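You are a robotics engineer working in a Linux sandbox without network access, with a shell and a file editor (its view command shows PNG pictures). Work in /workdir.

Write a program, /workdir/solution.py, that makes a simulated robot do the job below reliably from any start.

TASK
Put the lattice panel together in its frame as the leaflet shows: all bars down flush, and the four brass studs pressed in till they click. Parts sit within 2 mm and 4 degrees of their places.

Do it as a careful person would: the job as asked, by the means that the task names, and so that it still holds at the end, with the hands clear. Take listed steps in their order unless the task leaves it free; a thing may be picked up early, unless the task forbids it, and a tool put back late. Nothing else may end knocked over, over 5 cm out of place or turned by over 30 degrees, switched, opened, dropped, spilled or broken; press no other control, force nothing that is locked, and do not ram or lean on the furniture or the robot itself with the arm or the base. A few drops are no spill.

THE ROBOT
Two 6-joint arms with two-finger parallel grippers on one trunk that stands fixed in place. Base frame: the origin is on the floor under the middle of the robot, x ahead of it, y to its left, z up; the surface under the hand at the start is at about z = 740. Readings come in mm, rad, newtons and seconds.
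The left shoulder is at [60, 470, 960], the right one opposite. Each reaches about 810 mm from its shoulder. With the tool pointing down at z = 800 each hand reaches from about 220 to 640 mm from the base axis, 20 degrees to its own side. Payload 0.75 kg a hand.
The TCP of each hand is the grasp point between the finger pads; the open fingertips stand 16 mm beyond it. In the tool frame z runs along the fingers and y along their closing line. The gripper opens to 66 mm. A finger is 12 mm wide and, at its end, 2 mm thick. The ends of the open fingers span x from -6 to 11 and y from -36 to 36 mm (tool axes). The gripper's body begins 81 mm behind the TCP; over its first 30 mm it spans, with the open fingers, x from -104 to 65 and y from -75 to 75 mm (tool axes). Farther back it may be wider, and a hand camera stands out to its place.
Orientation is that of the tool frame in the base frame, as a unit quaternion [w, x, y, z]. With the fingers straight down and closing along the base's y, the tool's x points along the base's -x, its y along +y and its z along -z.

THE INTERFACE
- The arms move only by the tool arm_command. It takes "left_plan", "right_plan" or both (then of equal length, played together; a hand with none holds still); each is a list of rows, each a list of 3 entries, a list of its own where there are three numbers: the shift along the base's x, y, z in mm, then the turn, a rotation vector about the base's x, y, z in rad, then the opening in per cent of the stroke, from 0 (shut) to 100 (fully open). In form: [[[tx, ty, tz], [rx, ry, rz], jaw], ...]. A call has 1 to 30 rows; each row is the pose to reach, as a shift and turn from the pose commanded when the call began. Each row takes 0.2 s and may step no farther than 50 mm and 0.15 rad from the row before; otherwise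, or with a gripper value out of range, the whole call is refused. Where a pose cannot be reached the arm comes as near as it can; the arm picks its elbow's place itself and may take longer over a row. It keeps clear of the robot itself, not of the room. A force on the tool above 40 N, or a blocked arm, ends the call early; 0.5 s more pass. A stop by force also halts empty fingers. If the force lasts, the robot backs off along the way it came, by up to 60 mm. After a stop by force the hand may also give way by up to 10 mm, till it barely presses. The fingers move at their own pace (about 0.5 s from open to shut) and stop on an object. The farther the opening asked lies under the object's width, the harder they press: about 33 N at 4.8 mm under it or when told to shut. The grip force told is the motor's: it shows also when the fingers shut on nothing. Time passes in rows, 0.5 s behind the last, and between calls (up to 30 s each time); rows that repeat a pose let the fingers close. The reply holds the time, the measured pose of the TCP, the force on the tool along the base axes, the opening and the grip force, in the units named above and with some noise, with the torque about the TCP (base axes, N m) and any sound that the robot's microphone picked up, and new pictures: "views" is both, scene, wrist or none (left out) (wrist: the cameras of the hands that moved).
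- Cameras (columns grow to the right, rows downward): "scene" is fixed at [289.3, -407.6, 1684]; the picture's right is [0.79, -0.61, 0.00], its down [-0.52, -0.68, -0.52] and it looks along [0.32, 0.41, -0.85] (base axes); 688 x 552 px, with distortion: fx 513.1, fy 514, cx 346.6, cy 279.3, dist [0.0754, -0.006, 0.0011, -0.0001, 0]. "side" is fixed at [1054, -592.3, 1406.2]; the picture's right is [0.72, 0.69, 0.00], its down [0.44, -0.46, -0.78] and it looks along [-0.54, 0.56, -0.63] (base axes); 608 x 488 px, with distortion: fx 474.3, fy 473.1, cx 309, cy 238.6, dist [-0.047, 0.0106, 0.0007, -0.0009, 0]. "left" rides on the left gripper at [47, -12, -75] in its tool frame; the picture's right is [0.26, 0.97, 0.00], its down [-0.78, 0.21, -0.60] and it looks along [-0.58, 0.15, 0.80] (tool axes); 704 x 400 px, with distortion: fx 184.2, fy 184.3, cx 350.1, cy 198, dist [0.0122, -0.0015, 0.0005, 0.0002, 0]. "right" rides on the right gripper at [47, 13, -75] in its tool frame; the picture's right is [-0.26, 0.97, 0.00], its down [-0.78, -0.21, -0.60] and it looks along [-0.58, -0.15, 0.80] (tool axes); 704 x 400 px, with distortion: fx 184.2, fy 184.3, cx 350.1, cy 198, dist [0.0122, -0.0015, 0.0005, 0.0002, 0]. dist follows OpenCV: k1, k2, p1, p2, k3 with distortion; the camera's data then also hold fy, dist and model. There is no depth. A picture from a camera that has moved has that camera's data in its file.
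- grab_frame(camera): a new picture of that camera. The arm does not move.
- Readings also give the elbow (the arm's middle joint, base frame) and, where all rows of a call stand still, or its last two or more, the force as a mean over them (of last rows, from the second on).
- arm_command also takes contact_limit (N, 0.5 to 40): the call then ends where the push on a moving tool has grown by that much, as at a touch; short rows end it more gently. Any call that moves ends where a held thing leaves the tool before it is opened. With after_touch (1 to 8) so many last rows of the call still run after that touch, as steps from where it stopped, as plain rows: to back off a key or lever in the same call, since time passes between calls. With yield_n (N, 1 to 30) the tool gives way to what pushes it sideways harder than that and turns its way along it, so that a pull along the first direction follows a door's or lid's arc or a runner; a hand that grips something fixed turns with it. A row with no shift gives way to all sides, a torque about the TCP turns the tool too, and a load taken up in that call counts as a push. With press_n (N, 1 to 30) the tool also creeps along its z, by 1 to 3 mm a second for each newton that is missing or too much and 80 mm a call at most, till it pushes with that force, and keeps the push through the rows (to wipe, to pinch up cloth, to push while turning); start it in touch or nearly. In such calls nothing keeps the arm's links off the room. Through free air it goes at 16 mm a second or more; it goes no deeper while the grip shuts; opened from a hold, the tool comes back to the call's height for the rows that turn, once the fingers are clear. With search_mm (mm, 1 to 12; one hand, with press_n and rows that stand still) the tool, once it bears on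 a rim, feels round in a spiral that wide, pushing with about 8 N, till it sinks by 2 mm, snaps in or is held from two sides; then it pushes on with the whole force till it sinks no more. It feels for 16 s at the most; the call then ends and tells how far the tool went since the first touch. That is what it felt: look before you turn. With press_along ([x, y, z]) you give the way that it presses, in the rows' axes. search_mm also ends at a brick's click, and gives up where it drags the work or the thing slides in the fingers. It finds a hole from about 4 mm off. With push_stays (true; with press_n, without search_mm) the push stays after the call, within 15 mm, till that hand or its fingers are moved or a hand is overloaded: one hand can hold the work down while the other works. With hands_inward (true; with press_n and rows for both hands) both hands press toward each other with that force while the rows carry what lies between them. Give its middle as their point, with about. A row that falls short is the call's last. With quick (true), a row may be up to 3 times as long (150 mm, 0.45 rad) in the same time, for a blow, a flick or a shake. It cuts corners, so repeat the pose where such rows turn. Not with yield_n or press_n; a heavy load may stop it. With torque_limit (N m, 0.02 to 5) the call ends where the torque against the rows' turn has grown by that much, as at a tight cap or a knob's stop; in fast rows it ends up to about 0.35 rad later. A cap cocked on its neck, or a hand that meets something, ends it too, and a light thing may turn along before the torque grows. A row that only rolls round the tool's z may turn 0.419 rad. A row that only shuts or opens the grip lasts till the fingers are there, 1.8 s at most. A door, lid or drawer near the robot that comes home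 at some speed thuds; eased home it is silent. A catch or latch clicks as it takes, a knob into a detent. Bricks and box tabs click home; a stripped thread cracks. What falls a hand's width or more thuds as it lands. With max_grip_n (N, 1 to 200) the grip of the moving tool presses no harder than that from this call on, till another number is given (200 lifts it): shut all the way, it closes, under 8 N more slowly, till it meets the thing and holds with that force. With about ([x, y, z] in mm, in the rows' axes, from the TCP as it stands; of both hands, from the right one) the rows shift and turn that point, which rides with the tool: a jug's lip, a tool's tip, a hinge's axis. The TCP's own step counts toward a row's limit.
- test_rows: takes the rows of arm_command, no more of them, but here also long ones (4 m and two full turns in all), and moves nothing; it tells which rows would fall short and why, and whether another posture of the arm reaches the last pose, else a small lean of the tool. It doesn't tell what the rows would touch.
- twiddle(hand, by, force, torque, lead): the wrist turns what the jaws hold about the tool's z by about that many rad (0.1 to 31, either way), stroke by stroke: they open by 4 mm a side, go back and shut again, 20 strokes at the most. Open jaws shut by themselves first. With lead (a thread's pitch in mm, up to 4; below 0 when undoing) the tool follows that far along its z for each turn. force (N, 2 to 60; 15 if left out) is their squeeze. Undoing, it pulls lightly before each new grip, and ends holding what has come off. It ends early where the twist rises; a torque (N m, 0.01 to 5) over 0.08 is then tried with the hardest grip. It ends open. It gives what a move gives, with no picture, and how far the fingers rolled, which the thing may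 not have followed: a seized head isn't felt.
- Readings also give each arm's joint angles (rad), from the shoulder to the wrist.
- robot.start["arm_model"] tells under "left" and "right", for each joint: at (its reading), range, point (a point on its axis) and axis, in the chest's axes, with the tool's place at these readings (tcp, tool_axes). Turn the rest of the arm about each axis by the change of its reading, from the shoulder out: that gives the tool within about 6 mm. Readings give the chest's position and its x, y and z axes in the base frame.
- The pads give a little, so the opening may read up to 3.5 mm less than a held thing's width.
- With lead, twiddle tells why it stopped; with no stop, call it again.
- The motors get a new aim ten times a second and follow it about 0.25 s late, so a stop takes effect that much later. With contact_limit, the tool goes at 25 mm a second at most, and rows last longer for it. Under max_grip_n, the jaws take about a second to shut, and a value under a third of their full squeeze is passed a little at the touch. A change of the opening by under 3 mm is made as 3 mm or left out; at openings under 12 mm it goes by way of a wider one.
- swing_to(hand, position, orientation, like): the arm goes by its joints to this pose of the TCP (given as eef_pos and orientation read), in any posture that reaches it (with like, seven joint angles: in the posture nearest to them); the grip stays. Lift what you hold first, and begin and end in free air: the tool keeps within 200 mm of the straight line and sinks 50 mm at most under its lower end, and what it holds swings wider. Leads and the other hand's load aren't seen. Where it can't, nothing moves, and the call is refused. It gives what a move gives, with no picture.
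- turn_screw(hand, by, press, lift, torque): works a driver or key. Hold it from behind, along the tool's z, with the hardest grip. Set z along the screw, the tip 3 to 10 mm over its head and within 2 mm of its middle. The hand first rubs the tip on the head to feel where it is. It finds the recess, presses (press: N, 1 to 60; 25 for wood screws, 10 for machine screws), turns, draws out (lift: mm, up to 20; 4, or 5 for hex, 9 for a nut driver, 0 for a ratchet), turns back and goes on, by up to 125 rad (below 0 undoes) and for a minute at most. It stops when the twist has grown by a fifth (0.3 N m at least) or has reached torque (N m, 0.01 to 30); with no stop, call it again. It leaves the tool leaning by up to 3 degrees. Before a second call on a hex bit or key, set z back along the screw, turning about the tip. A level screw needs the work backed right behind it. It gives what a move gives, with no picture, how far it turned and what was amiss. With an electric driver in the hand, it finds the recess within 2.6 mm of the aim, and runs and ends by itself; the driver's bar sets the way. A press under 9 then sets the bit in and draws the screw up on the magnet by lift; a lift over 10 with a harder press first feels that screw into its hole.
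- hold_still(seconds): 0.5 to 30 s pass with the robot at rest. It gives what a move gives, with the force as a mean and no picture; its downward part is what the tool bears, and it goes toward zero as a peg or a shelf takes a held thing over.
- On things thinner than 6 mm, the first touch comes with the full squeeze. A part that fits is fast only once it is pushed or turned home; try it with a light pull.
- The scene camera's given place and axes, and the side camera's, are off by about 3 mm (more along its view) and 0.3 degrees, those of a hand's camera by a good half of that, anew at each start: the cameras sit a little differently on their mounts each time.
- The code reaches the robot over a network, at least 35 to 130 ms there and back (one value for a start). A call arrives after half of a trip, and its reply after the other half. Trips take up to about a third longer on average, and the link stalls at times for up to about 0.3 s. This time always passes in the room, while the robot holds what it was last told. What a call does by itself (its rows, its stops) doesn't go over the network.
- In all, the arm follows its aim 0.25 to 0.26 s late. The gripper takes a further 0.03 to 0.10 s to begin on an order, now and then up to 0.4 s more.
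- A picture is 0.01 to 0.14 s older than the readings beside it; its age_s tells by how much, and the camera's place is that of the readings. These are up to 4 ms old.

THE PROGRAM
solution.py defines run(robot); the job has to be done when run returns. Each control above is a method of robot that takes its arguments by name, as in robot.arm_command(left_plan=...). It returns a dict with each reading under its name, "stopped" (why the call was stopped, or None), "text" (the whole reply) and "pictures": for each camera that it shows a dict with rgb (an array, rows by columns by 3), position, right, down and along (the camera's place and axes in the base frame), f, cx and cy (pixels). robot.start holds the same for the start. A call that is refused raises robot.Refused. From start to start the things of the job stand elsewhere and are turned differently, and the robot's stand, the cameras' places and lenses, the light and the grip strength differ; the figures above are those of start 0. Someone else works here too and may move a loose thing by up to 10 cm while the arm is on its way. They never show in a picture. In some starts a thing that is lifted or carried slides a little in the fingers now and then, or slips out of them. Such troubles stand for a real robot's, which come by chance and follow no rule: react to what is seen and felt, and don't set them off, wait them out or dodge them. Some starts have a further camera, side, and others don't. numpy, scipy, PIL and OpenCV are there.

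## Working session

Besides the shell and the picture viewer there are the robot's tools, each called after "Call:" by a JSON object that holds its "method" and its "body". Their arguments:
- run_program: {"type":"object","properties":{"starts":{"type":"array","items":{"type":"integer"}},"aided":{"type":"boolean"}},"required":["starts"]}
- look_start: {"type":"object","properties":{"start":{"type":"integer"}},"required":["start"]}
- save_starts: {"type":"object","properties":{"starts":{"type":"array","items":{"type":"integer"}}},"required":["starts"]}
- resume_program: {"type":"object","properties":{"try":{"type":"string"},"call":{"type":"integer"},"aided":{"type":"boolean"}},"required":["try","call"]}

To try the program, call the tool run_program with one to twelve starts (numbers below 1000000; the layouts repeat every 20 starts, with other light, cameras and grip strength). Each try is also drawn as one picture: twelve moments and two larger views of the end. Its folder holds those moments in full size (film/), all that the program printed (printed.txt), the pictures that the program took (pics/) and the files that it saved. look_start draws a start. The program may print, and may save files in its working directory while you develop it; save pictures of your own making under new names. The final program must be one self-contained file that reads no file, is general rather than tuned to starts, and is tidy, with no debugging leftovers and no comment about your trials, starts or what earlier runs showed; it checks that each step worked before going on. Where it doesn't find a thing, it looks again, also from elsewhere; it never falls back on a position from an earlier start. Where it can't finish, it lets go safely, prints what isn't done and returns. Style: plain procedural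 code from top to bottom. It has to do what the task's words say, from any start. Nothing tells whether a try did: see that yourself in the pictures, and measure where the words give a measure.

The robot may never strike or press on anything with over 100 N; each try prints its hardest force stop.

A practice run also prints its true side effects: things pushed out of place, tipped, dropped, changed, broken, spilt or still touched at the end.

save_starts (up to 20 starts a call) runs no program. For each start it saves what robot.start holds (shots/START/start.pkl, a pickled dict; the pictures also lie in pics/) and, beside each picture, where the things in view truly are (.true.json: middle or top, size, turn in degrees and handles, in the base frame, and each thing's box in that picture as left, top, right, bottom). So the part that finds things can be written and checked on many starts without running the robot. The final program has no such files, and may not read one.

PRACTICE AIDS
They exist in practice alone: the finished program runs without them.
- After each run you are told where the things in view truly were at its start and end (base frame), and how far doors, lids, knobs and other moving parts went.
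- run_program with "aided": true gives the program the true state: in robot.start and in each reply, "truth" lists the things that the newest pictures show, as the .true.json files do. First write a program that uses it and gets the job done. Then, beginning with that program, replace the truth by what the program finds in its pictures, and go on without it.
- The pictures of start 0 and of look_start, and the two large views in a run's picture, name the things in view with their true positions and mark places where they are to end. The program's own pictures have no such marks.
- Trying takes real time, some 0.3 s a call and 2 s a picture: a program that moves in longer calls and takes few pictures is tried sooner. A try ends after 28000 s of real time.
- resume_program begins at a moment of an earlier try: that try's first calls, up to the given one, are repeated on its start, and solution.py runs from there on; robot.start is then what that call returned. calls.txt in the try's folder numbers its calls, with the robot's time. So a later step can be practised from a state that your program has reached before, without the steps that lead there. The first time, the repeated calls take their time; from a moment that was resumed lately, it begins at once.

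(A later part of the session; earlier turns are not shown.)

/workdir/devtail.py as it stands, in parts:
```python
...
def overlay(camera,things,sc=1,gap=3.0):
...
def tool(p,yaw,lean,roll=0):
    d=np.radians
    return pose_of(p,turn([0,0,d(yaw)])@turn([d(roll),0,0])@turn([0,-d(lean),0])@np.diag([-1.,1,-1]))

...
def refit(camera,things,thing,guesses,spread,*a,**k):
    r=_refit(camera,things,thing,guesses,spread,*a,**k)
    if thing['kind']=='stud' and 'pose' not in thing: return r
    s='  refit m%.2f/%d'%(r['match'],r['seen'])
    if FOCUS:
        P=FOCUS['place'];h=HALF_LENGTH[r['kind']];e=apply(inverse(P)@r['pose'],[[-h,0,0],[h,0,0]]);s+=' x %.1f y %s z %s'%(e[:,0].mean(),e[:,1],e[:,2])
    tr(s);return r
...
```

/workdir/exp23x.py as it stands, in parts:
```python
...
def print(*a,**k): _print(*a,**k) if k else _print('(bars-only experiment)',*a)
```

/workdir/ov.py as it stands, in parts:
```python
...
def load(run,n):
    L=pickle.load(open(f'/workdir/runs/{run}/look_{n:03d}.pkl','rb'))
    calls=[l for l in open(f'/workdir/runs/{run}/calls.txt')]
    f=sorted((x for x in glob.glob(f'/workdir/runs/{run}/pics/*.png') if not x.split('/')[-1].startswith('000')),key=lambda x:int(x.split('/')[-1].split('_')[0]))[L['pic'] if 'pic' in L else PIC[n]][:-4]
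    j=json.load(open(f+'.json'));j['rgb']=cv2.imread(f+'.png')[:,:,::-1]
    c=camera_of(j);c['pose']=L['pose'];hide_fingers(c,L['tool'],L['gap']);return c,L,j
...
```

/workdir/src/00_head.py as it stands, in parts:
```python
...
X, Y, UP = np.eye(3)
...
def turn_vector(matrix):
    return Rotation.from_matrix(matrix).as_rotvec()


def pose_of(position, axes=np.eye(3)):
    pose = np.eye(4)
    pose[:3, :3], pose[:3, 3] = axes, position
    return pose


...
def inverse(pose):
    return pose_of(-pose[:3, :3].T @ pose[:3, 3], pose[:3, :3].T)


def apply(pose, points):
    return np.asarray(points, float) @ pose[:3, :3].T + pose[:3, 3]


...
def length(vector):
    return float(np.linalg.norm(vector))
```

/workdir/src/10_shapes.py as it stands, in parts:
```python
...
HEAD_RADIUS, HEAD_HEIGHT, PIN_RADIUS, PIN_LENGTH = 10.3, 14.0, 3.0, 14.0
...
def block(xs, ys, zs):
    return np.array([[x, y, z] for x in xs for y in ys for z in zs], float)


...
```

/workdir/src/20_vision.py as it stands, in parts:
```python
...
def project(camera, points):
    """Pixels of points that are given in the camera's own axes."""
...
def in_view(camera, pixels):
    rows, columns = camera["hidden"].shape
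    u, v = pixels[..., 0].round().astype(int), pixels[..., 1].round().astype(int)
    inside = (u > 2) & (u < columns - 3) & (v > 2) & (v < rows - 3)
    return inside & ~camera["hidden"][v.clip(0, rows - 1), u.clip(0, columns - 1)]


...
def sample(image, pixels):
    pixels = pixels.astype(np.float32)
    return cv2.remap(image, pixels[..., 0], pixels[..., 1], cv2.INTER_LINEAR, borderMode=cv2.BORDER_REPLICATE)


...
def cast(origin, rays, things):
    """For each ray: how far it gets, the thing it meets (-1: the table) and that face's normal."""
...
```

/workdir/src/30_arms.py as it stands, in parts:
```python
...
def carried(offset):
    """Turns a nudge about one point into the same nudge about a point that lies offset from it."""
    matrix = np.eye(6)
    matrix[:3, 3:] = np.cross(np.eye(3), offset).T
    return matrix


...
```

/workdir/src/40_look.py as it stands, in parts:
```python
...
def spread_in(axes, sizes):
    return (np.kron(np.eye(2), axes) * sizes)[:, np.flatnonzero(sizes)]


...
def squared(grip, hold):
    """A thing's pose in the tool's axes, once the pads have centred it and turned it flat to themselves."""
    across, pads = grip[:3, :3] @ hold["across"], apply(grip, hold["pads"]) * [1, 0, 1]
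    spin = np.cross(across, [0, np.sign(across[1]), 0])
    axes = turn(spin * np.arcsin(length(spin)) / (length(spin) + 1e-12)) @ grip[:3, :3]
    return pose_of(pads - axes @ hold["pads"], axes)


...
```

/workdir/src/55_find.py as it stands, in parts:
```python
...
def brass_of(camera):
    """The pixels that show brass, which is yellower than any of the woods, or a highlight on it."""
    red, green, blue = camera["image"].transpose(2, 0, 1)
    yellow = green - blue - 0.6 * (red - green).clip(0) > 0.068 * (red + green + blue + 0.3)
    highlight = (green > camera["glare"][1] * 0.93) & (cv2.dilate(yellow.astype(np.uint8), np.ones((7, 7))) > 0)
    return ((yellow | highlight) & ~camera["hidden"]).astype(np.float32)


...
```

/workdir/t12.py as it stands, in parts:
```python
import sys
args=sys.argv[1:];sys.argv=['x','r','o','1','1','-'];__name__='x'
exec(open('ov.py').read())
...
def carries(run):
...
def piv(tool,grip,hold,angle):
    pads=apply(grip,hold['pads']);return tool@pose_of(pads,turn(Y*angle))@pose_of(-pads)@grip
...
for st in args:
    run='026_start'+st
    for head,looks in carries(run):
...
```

View /workdir/pics/a.png

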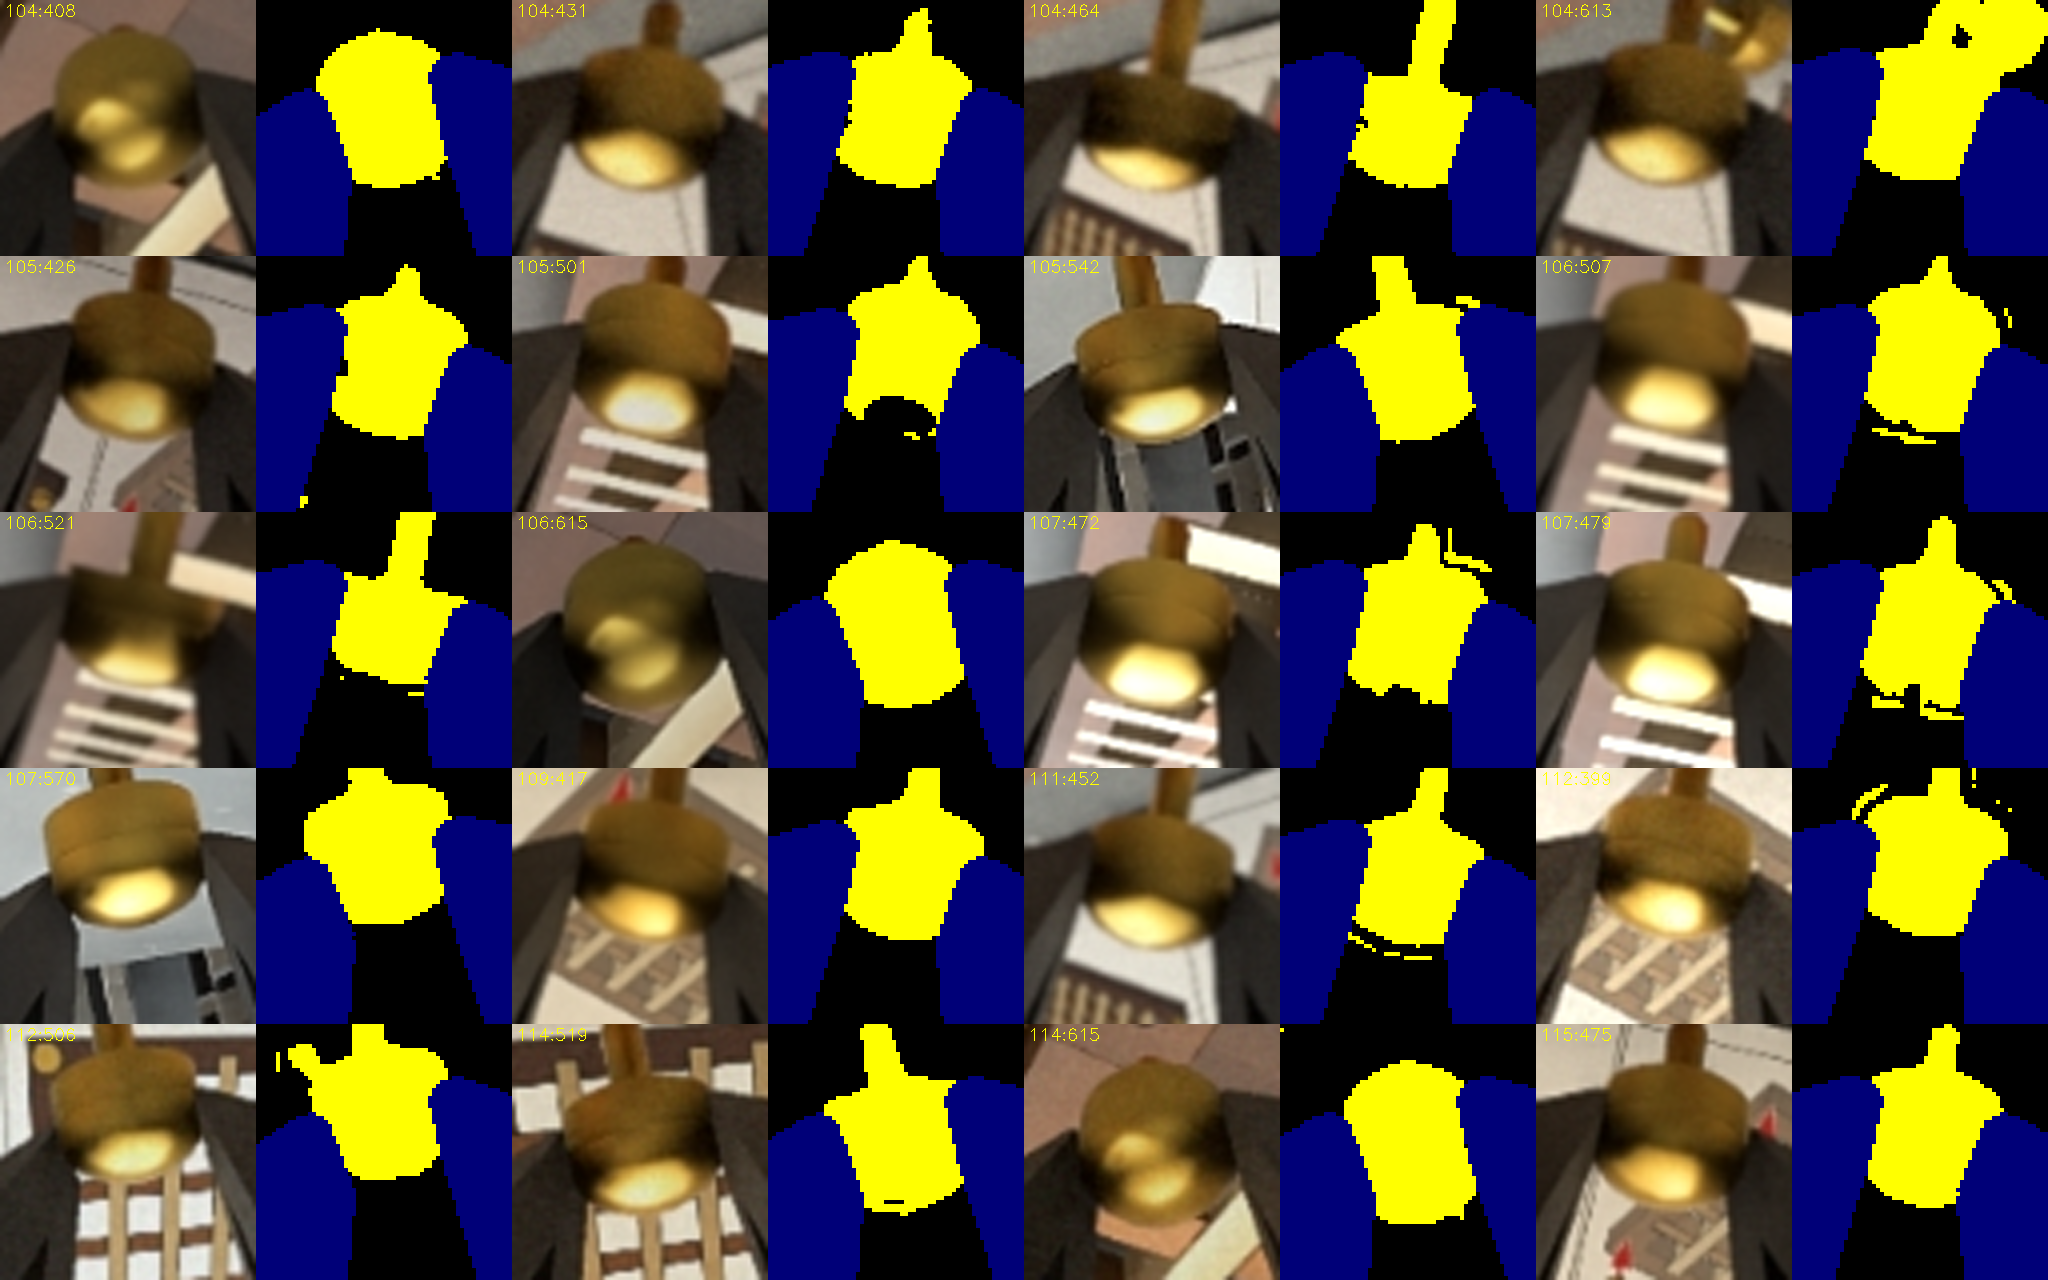

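```bash
cd /workdir; cat > t15.py <<'EOF'
import sys
args=sys.argv[1:];sys.argv=['x']
src=open('t12.py').read().split('ims=[]')[0]
exec(src.replace("args=sys.argv[1:];",""))
def best_stud(camera,things,spot,guesses,reaches):
    eye=camera['pose'][:3,3]
    bundle=spot-eye+block(np.arange(-24,25),np.arange(-24,25),(0,))[:,:2]@np.linalg.svd((spot-eye)[None])[2][1:]
    pixels=project(camera,bundle@camera['pose'][:3,:3])
    bundle,pixels=bundle[in_view(camera,pixels)],pixels[in_view(camera,pixels)]
    brass,backdrop=sample(brass_of(camera),pixels[None])[0],cast(eye,bundle,things)[0]
    out=[]
    for favour,guess,spread in guesses:
        stud=refit(camera,things,{'kind':'stud','state':'loose'},[guess],spread,reaches)
        covered=cast(eye,bundle,[stud])[0]<backdrop
        out.append((favour+np.minimum(covered,brass).sum()/np.maximum(covered,brass).sum().clip(1),stud))
    return out
ims=[]
for st in args:
    run='026_start'+st
    for head,looks in carries(run):
        if 'lean 15' in head and len(looks)==1 and looks[0][0]>450: continue
        print(st,head[:60]);g0=None
        for n,res in looks[:5]:
            c,L,j=load(run,n);B=pickle.loads(L['before']);th=L['things'];i=[t['state'] for t in th].index('held');p=th[i];tool=L['tool']
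            if g0 is None: g0=squared(B['things'][i]['grip'],p['hold'])
            sp=carried(-(tool@g0)[:3,:3]@p['hold']['pads'])@spread_in(tool[:3,:3],(0.8,0.3,0.8,0.003,0.05,0.003))
            ray=apply(tool@g0,p['hold']['pads'])-c['pose'][:3,3];perp=np.cross(ray,tool[:3,1]);perp/=length(perp)
            G=[(-0.002*s*s-0.05*a*a,pose_of(perp*s)@piv(tool,g0,p['hold'],a),sp) for a in np.arange(-.3,.51,.1) for s in (-3,-1.5,0,1.5,3)]
            t0=time.time();out=best_stud(c,[t for t in th if t is not p],apply(tool@g0,UP*2),G,(2,2,2))
            out.sort(key=lambda o:-o[0]-0.1*o[1]['match']);r=out[0][1]
            pv=lambda r:turn_vector((inverse(tool)@r['pose'])[:3,:3]@g0[:3,:3].T)[1]
            g=inverse(tool)@r['pose'];d=apply(g,p['hold']['pads'])-apply(g0,p['hold']['pads'])
            tip=apply(r['pose'],-UP*PIN_LENGTH)-apply(p['pose'],-UP*PIN_LENGTH);f=-tool[:3,0]*[1,1,0];f/=length(f)
            print('   L%d old m%.2f new m%.2f/%d iou %.2f pivot %s pads %s tip ahead %.1f %.1fs ->'%(n,p['match'],r['match'],r['seen'],out[0][0],np.array([pv(o[1]) for o in out[:4]]),d.round(1),tip@f,time.time()-t0),'IN' if res and res[2]<9.5 else 'miss')
            px=project(c,apply(inverse(c['pose']),apply(tool,[6,0,16])));x,y=(px-36).astype(int)
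            im=np.ascontiguousarray(overlay(c,[t if t is not p else dict(r,state='held') for t in th],3,2.0)[y*3:y*3+216,x*3:x*3+216]);cv2.putText(im,'%s:%d %.2f'%(st,n,pv(r)),(4,210),0,.5,(0,255,255),1);ims.append(im)
while len(ims)%9: ims.append(ims[0]*0)
cv2.imwrite('pics/h%s.png'%args[0],np.vstack([np.hstack(ims[i:i+9]) for i in range(0,len(ims),9)]))
EOF
python3 t15.py 104 105 106 107 > /tmp/a.txt & python3 t15.py 108 109 111 112 114 > /tmp/b.txt; wait; cat /tmp/a.txt /tmp/b.txt | cut -c1-150
```

```text
104   TO [ 468.8 -101.1] roll 0 head 45 lean 15 roll 0 False str
   L408 old m1.00 new m1.00/17 iou 0.93 pivot [ 0.   -0.01 -0.09 -0.08] pads [2.4 0.1 1.3] tip ahead -0.2 0.6s -> IN
104   TO [690.9 204.8] roll 0 head -60 lean 40 roll 0 True strai
   L431 old m0.57 new m0.91/22 iou 0.87 pivot [-0.1  -0.11 -0.1  -0.05] pads [-1.5 -0.  -0.7] tip ahead 2.4 0.6s -> miss
   L436 old m0.78 new m0.91/23 iou 0.86 pivot [-0.02 -0.01 -0.09  0.05] pads [-1.8 -0.1 -0.9] tip ahead 0.3 0.6s -> miss
   L441 old m0.70 new m0.83/29 iou 0.86 pivot [0.17 0.12 0.11 0.02] pads [-1.7 -0.1 -0.8] tip ahead -4.1 0.6s -> miss
   L446 old m0.54 new m0.82/28 iou 0.87 pivot [0.2  0.24 0.14 0.2 ] pads [-1.7 -0.1 -0.8] tip ahead -4.9 0.6s -> miss
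   L450 old m0.46 new m0.69/29 iou 0.87 pivot [0.23 0.27 0.22 0.27] pads [-1.8 -0.  -0.9] tip ahead -5.9 0.6s -> miss
104   TO [690.9 204.8] roll 0 head -60 lean 40 roll 0 True strai
   L613 old m0.57 new m0.75/20 iou 0.69 pivot [-0.09 -0.04 -0.09 -0.19] pads [-1.3 -0.1 -0.7] tip ahead 1.8 0.6s -> miss
   L621 old m0.72 new m0.63/19 iou 0.75 pivot [-0.03 -0.09 -0.29 -0.2 ] pads [-1.4 -0.1 -0.7] tip ahead 0.4 0.6s -> IN
104   TO [468.9 204.9] roll 0 head 15 lean 40 roll 0 True strain
   L682 old m1.00 new m1.00/25 iou 0.90 pivot [-0.02 -0.09 -0.07 -0.03] pads [ 2.2 -0.   1. ] tip ahead 0.5 0.6s -> IN
104   TO [ 690.8 -101.2] roll 0 head 30 lean 45 roll 0 True stra
   L716 old m0.83 new m0.91/23 iou 0.89 pivot [-0.03 -0.08 -0.02 -0.09] pads [-0.6 -0.  -0.5] tip ahead 0.9 0.6s -> IN
105   TO [ 460.  -110.7] roll 0 head 45 lean 15 roll 0 False str
   L404 old m0.89 new m0.89/18 iou 0.90 pivot [ 0.   -0.01 -0.1  -0.2 ] pads [-1.4  0.1 -0.4] tip ahead -0.6 0.7s -> IN
105   TO [681.9 195.3] roll 0 head 0 lean 40 roll 0 True strain 
   L426 old m0.73 new m0.96/23 iou 0.86 pivot [-0.12 -0.11 -0.17 -0.17] pads [-0.4  0.  -0.1] tip ahead 2.4 0.6s -> miss
   L432 old m0.71 new m0.77/22 iou 0.89 pivot [-0.18 -0.11 -0.17 -0.05] pads [-0.5 -0.  -0.1] tip ahead 2.9 0.6s -> miss
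   L438 old m0.79 new m0.95/22 iou 0.88 pivot [-0.1  -0.19 -0.13 -0.09] pads [-0.4 -0.  -0.1] tip ahead 0.6 0.6s -> miss
   L444 old m0.92 new m1.00/23 iou 0.87 pivot [-0.07 -0.17 -0.08 -0.03] pads [-0.4 -0.  -0.2] tip ahead 0.8 0.6s -> IN
105   TO [459.9 195.3] roll 0 head -90 lean 40 roll 0 True strai
   L501 old m0.58 new m0.78/23 iou 0.80 pivot [-0.18 -0.2  -0.3  -0.13] pads [1.3 0.1 0.5] tip ahead 2.1 0.7s -> miss
   L508 old m0.72 new m0.78/27 iou 0.78 pivot [-0.04 -0.08 -0.08 -0.01] pads [ 0.9 -0.1  0.5] tip ahead -0.3 0.7s -> IN
105   TO [ 682.  -110.7] roll 0 head 15 lean 45 roll 0 True stra
   L542 old m0.77 new m0.73/26 iou 0.92 pivot [-0.02 -0.02 -0.07 -0.08] pads [-1.   0.1 -0.2] tip ahead -0.6 0.6s -> miss
   L549 old m1.00 new m1.00/25 iou 0.86 pivot [-0.01 -0.01 -0.06 -0.01] pads [-1.1  0.1 -0.4] tip ahead -0.4 0.6s -> miss
   L554 old m0.88 new m0.88/26 iou 0.88 pivot [-0.01 -0.01 -0.07 -0.07] pads [-1.1  0.2 -0.3] tip ahead -0.5 0.6s -> miss
   L558 old m0.84 new m0.88/25 iou 0.88 pivot [-0.   -0.   -0.07  0.05] pads [-1.1  0.1 -0.3] tip ahead -0.7 0.6s -> miss
   L563 old m0.80 new m0.80/25 iou 0.90 pivot [ 0.    0.   -0.    0.05] pads [-1.2  0.2 -0.3] tip ahead -0.8 0.6s -> miss
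105   TO [ 682.  -110.7] roll 0 head 45 lean 45 roll 0 True stra
   L598 old m0.79 new m0.79/24 iou 0.86 pivot [-0.02 -0.1  -0.   -0.09] pads [ 0.7 -0.   0. ] tip ahead 1.1 0.6s -> IN
106   TO [ 460.4 -106.4] roll 0 head 45 lean 15 roll 0 False str
   L411 old m0.80 new m0.83/18 iou 0.96 pivot [-0.1  -0.    0.01 -0.2 ] pads [ 0.1  0.  -0. ] tip ahead 1.9 0.7s -> IN
106   TO [681.6 200.3] roll 0 head 0 lean 40 roll 0 True strain 
   L432 old m0.56 new m0.74/27 iou 0.90 pivot [-0.11 -0.1  -0.04 -0.2 ] pads [ 0.3 -0.1  0.1] tip ahead 2.0 0.6s -> miss
   L441 old m0.67 new m0.81/26 iou 0.89 pivot [-0.12 -0.11 -0.18 -0.17] pads [ 0.3 -0.1  0.2] tip ahead 2.1 0.6s -> miss
   L448 old m0.70 new m0.81/26 iou 0.90 pivot [-0.1  -0.08 -0.03 -0.18] pads [ 0.2 -0.   0.2] tip ahead 1.4 0.6s -> IN
106   TO [459.6 199.6] roll 0 head -90 lean 40 roll 0 True strai
   L507 old m0.46 new m0.85/26 iou 0.86 pivot [-0.13 -0.29 -0.2  -0.21] pads [ 1.5 -0.1  0.7] tip ahead 2.7 0.7s -> miss
   L511 old m0.88 new m1.00/29 iou 0.88 pivot [ 0.05  0.   -0.09 -0.08] pads [ 1.6 -0.2  0.7] tip ahead -3.4 0.7s -> miss
   L516 old m0.42 new m0.87/30 iou 0.89 pivot [0.23 0.28 0.21 0.28] pads [ 1.4 -0.1  0.6] tip ahead -6.3 0.7s -> miss
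   L521 old m0.15 new m0.84/31 iou 0.85 pivot [0.43 0.48 0.4  0.49] pads [ 1.2 -0.1  0.7] tip ahead -12.4 0.7s -> miss
   L526 old m0.17 new m0.77/31 iou 0.84 pivot [0.35 0.41 0.49 0.4 ] pads [ 1.1 -0.   0.5] tip ahead -10.9 0.7s -> IN
106   TO [459.6 199.6] roll 0 head -135 lean 60 roll 0 True stra
   L548 old m0.75 new m0.70/33 iou 0.91 pivot [-0.09 -0.04 -0.01 -0.  ] pads [-0.9  0.1 -0.6] tip ahead 1.2 0.6s -> IN
106   TO [ 682.4 -105.7] roll 0 head 30 lean 45 roll 0 True stra
   L577 old m0.62 new m0.73/22 iou 0.88 pivot [-0.08 -0.1  -0.19 -0.01] pads [-0.7  0.1 -0.3] tip ahead 1.1 0.6s -> miss
   L584 old m0.90 new m0.91/22 iou 0.86 pivot [-0.09 -0.01 -0.09 -0.02] pads [-1.1  0.1 -0.4] tip ahead 1.2 0.6s -> IN
106   TO [ 460.4 -106.4] roll 0 head 45 lean 15 roll 0 True stra
   L615 old m0.94 new m0.94/17 iou 0.94 pivot [-0.01  0.   -0.09 -0.09] pads [1.2 0.  0.7] tip ahead 0.0 0.7s -> miss
   L621 old m0.87 new m0.88/17 iou 0.94 pivot [0.01 0.08 0.09 0.01] pads [1.2 0.  0.6] tip ahead -1.1 0.7s -> IN
107   TO [ 460.8 -115.7] roll 0 head 45 lean 15 roll 0 False str
   L384 old m0.79 new m0.89/19 iou 0.93 pivot [ 0.02 -0.09 -0.1  -0.19] pads [-0.1 -0.  -0.4] tip ahead 0.1 0.7s -> IN
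107   TO [681.4 191.3] roll 0 head 0 lean 40 roll 0 True strain 
   L404 old m0.78 new m0.75/24 iou 0.91 pivot [-0.08 -0.02 -0.11 -0.18] pads [-0.   0.1 -0.1] tip ahead 1.3 0.6s -> miss
   L410 old m0.64 new m0.75/32 iou 0.93 pivot [0.11 0.16 0.11 0.01] pads [0. 0. 0.] tip ahead -2.2 0.6s -> IN
107   TO [ 460.8 -115.7] roll 0 head 45 lean 15 roll 0 False str
   L447 old m0.94 new m0.94/18 iou 0.95 pivot [-0.01 -0.02 -0.1  -0.29] pads [0.5 0.1 0.2] tip ahead 0.2 0.7s -> IN
107   TO [459.4 190.3] roll 0 head -90 lean 40 roll 0 True strai
   L472 old m0.29 new m0.64/22 iou 0.87 pivot [-0.19 -0.13 -0.28 -0.21] pads [-1.5  0.  -0.8] tip ahead 5.8 0.7s -> IN
   L479 old m0.23 new m0.90/21 iou 0.85 pivot [-0.1  -0.09 -0.18 -0.2 ] pads [-2.   0.  -1.2] tip ahead -7.3 0.7s -> IN
107   TO [459.4 190.3] roll 0 head -90 lean 40 roll 0 True strai
   L529 old m0.57 new m0.53/19 iou 0.88 pivot [-0.1  -0.08 -0.02  0.01] pads [-2.2  0.1 -1.2] tip ahead 2.0 0.7s -> miss
   L535 old m0.71 new m0.75/24 iou 0.87 pivot [-0.01 -0.07 -0.1  -0.01] pads [-1.8  0.1 -0.9] tip ahead 0.3 0.7s -> IN
107   TO [ 682.8 -114.7] roll 0 head 15 lean 45 roll 0 True stra
   L570 old m1.00 new m0.87/31 iou 0.91 pivot [-0.09 -0.03 -0.09  0.05] pads [2.5 0.1 1.1] tip ahead 2.7 0.6s -> miss
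   L574 old m0.89 new m1.00/29 iou 0.88 pivot [ 0.07 -0.01  0.    0.08] pads [2.8 0.2 1.1] tip ahead -1.3 0.6s -> miss
   L581 old m0.89 new m1.00/29 iou 0.90 pivot [ 0.08  0.08 -0.01  0.  ] pads [2.7 0.2 0.9] tip ahead -1.7 0.6s -> IN
107   TO [392.1  37. ] roll 105 head -105 lean 55 roll -0 False 
   L616 old m0.95 new m0.95/21 iou 0.93 pivot [-0.03 -0.11 -0.2  -0.22] pads [ 0.7  0.  -0. ] tip ahead 0.7 0.6s -> IN
107   TO [ 460.8 -115.7] roll 0 head 120 lean 55 roll 0 True str
   L639 old m0.77 new m0.81/26 iou 0.92 pivot [-0.01 -0.01 -0.09  0.09] pads [-0.8  0.1 -0.4] tip ahead -0.3 0.6s -> IN
108   TO [ 458.1 -115. ] roll 0 head 45 lean 15 roll 0 False str
   L399 old m0.82 new m0.82/17 iou 0.92 pivot [-0.01 -0.1  -0.11 -0.19] pads [0.2 0.1 0.1] tip ahead 0.1 0.6s -> IN
108   TO [681.9 189.7] roll 0 head -0 lean 40 roll 0 True strain
   L422 old m0.67 new m0.80/25 iou 0.84 pivot [-0.1  -0.21 -0.02 -0.1 ] pads [ 1.6 -0.1  0.9] tip ahead 1.6 0.6s -> miss
   L429 old m0.70 new m0.85/27 iou 0.87 pivot [-0.02 -0.11 -0.02  0.08] pads [ 1.7 -0.   1.2] tip ahead -0.8 0.6s -> IN
108   TO [459.9 191. ] roll 0 head 15 lean 40 roll 0 True strain
   L486 old m0.67 new m1.00/26 iou 0.92 pivot [-0.12 -0.19 -0.18 -0.12] pads [ 1.7 -0.1  0.8] tip ahead 1.8 0.6s -> miss
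   L494 old m0.93 new m1.00/31 iou 0.93 pivot [0.1  0.11 0.15 0.15] pads [1.5 0.1 0.4] tip ahead -2.0 0.6s -> IN
108   TO [ 680.1 -116.3] roll 0 head 30 lean 45 roll 0 True stra
   L531 old m0.89 new m0.85/26 iou 0.86 pivot [ 0.01 -0.1   0.06  0.01] pads [2.1 0.2 1. ] tip ahead -0.3 0.6s -> miss
   L535 old m0.81 new m0.77/26 iou 0.86 pivot [ 0.   -0.11  0.01 -0.08] pads [2.1 0.3 1.1] tip ahead -1.2 0.6s -> miss
   L540 old m0.84 new m0.77/26 iou 0.85 pivot [ 0.01 -0.08  0.07  0.02] pads [2.1 0.3 1.2] tip ahead -1.9 0.6s -> IN
109   TO [ 462.8 -116.6] roll 0 head 45 lean 15 roll 0 False str
   L392 old m0.88 new m1.00/17 iou 0.95 pivot [ 0.   -0.09 -0.01 -0.1 ] pads [0.7 0.1 0.4] tip ahead -0.2 0.6s -> IN
109   TO [683.2 190.6] roll 0 head 0 lean 45 roll 0 True strain 
   L417 old m0.52 new m0.64/25 iou 0.93 pivot [-0.11 -0.15 -0.1  -0.19] pads [ 0.7 -0.   0.4] tip ahead 2.0 0.6s -> miss
   L422 old m0.64 new m0.72/25 iou 0.90 pivot [-0.12 -0.11 -0.16 -0.17] pads [0.7 0.  0.3] tip ahead 1.9 0.6s -> miss
   L427 old m0.60 new m0.71/24 iou 0.90 pivot [-0.11 -0.18 -0.17 -0.1 ] pads [0.7 0.  0.2] tip ahead 1.5 0.6s -> miss
   L434 old m0.56 new m0.62/24 iou 0.92 pivot [-0.11 -0.18 -0.1  -0.03] pads [0.5 0.  0.1] tip ahead 1.4 0.6s -> IN
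109   TO [ 684.8 -115.4] roll 0 head 30 lean 45 roll 0 True stra
   L470 old m0.70 new m0.78/18 iou 0.88 pivot [-0.09 -0.11 -0.02 -0.19] pads [ 1.4 -0.   0.6] tip ahead 1.5 0.6s -> miss
   L474 old m0.78 new m0.68/22 iou 0.94 pivot [-0.01 -0.   -0.1  -0.08] pads [ 1.2 -0.1  0.3] tip ahead 0.2 0.6s -> IN
109   TO [461.2 189.4] roll 0 head 30 lean 45 roll 0 True strain
   L526 old m0.96 new m0.96/24 iou 0.92 pivot [-0.07 -0.03 -0.09 -0.03] pads [-0.8  0.  -0.6] tip ahead 1.7 0.6s -> IN
111   TO [ 455.8 -116.9] roll 0 head 45 lean 15 roll 0 False str
   L414 old m0.83 new m0.59/17 iou 0.91 pivot [-0.09 -0.   -0.3  -0.21] pads [0.1 0.  0.2] tip ahead 0.5 0.7s -> IN
111   TO [675.9 190.5] roll 0 head -60 lean 45 roll 0 True strai
   L452 old m0.75 new m0.70/23 iou 0.88 pivot [-0.02 -0.03 -0.08 -0.11] pads [-0.9 -0.  -0.5] tip ahead -0.1 0.6s -> miss
   L456 old m0.75 new m0.72/25 iou 0.88 pivot [-0.01 -0.02 -0.08 -0.07] pads [-0.8 -0.  -0.5] tip ahead -0.2 0.6s -> miss
   L462 old m0.75 new m0.75/24 iou 0.90 pivot [-0.01 -0.02 -0.07 -0.1 ] pads [-0.9 -0.1 -0.5] tip ahead -0.2 0.6s -> miss
   L468 old m0.84 new m0.79/24 iou 0.86 pivot [ 0.   -0.01 -0.09  0.09] pads [-1.  -0.1 -0.5] tip ahead -0.1 0.6s -> IN
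111   TO [453.9 189.1] roll 0 head -90 lean 45 roll 0 True strai
   L525 old m0.62 new m0.72/25 iou 0.86 pivot [-0.08 -0.01 -0.19 -0.1 ] pads [ 1.8 -0.   0.7] tip ahead 1.5 0.7s -> miss
   L534 old m0.68 new m0.73/26 iou 0.86 pivot [ 0.01 -0.09  0.09 -0.19] pads [ 1.7 -0.1  0.8] tip ahead -0.3 0.7s -> IN
111   TO [ 677.8 -115.5] roll 0 head 30 lean 45 roll 0 True stra
   L569 old m0.78 new m0.71/24 iou 0.89 pivot [-0.01 -0.1  -0.01 -0.11] pads [1.  0.2 0.5] tip ahead -0.5 0.6s -> miss
   L574 old m0.83 new m0.72/25 iou 0.91 pivot [-0.    0.   -0.09 -0.11] pads [1.  0.2 0.5] tip ahead -1.0 0.6s -> IN
111   TO [ 455.8 -116.9] roll 0 head 45 lean 15 roll 0 True stra
   L607 old m0.88 new m0.88/17 iou 0.92 pivot [ 0.    0.09 -0.09 -0.31] pads [-1.3  0.2 -0.3] tip ahead -0.5 0.7s -> miss
   L616 old m0.76 new m0.81/16 iou 0.94 pivot [ 0.01 -0.09  0.09 -0.02] pads [-1.2  0.1 -0.3] tip ahead -0.9 0.7s -> IN
112   TO [ 463.6 -102.1] roll 0 head 45 lean 15 roll 0 False str
   L378 old m0.94 new m0.94/16 iou 0.94 pivot [-0.01 -0.1  -0.19 -0.29] pads [ 0.3  0.1 -0. ] tip ahead 0.4 0.7s -> IN
112   TO [685.9 203.7] roll 0 head -0 lean 45 roll 0 True strain
   L399 old m0.50 new m0.55/29 iou 0.88 pivot [-0.1  -0.1  -0.19 -0.03] pads [ 1.6 -0.1  0.9] tip ahead 1.0 0.6s -> miss
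   L406 old m0.77 new m0.81/31 iou 0.88 pivot [-0.03  0.06 -0.09 -0.01] pads [ 1.5 -0.   0.9] tip ahead -0.4 0.6s -> miss
   L412 old m0.78 new m0.73/33 iou 0.89 pivot [0.02 0.16 0.08 0.02] pads [1.5 0.1 0.8] tip ahead -1.6 0.6s -> IN
112   TO [ 463.6 -102.1] roll 0 head 45 lean 15 roll 0 False str
   L449 old m0.71 new m0.71/14 iou 0.90 pivot [-0.3 -0.  -0.1 -0.2] pads [-1.7  0.1 -0.7] tip ahead 5.0 0.7s -> IN
112   TO [463.9 203.9] roll 0 head 30 lean 45 roll 0 True strain
   L467 old m0.67 new m0.96/28 iou 0.90 pivot [-0.11 -0.11 -0.18 -0.06] pads [1.1 0.1 0.1] tip ahead 1.5 0.6s -> miss
   L471 old m0.97 new m0.93/28 iou 0.91 pivot [-0.08 -0.02 -0.02 -0.09] pads [1.1 0.2 0.2] tip ahead 1.8 0.6s -> IN
112   TO [ 685.6 -102.3] roll 0 head 30 lean 45 roll 0 True stra
   L506 old m0.36 new m0.35/26 iou 0.86 pivot [-0.01 -0.2  -0.09 -0.3 ] pads [1.1 0.2 0.7] tip ahead 0.5 0.6s -> miss
   L511 old m0.64 new m0.48/25 iou 0.88 pivot [-0.09 -0.   -0.12 -0.01] pads [0.8 0.2 0.6] tip ahead 0.6 0.6s -> miss
   L515 old m0.72 new m0.42/26 iou 0.89 pivot [-0.01 -0.01 -0.09 -0.13] pads [0.6 0.2 0.4] tip ahead -2.2 0.6s -> IN
114   TO [ 460.3 -111. ] roll 0 head 45 lean 15 roll 0 False str
   L381 old m0.88 new m0.88/17 iou 0.91 pivot [-0.1  -0.02 -0.01 -0.31] pads [-1.3  0.  -0.5] tip ahead 1.8 0.7s -> IN
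114   TO [682.8 194.7] roll 0 head -0 lean 40 roll 0 True strain
   L410 old m0.52 new m0.82/22 iou 0.90 pivot [-0.1  -0.18 -0.18 -0.1 ] pads [-1.3 -0.  -0.6] tip ahead 2.1 0.6s -> miss
   L415 old m0.60 new m0.73/22 iou 0.88 pivot [-0.09 -0.04 -0.09 -0.09] pads [-1.4 -0.  -0.7] tip ahead 1.3 0.6s -> miss
   L419 old m0.68 new m0.68/22 iou 0.89 pivot [-0.09 -0.   -0.    0.05] pads [-1.7 -0.  -0.8] tip ahead 1.7 0.6s -> IN
114   TO [460.8 195. ] roll 0 head 30 lean 45 roll 0 True strain
   L485 old m0.96 new m0.96/26 iou 0.90 pivot [-0.02 -0.03 -0.08 -0.07] pads [ 0.6 -0.   0.2] tip ahead 0.3 0.6s -> IN
114   TO [ 682.3 -111.3] roll 0 head 15 lean 45 roll 0 True stra
   L519 old m0.83 new m0.83/24 iou 0.88 pivot [-0.   -0.   -0.07  0.06] pads [-1.9  0.1 -0.9] tip ahead 0.2 0.6s -> miss
   L524 old m0.88 new m0.91/23 iou 0.83 pivot [-0.02 -0.03 -0.08 -0.09] pads [-1.9  0.1 -0.8] tip ahead 0.6 0.6s -> miss
   L529 old m0.91 new m0.91/23 iou 0.85 pivot [-0.02 -0.08 -0.02 -0.09] pads [-1.9  0.1 -0.8] tip ahead 0.3 0.6s -> miss
   L533 old m0.78 new m0.83/23 iou 0.86 pivot [-0.02 -0.02 -0.08 -0.1 ] pads [-1.8  0.1 -0.9] tip ahead 0.3 0.6s -> miss
   L542 old m0.86 new m0.87/23 iou 0.83 pivot [-0.01 -0.08 -0.09 -0.02] pads [-1.9  0.1 -0.9] tip ahead 0.4 0.6s -> miss
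114   TO [ 682.3 -111.3] roll 0 head 15 lean 45 roll 0 True stra
   L574 old m0.56 new m0.52/23 iou 0.89 pivot [-0.07 -0.02 -0.02 -0.1 ] pads [-0.6  0.1 -0.1] tip ahead 1.0 0.6s -> IN
```

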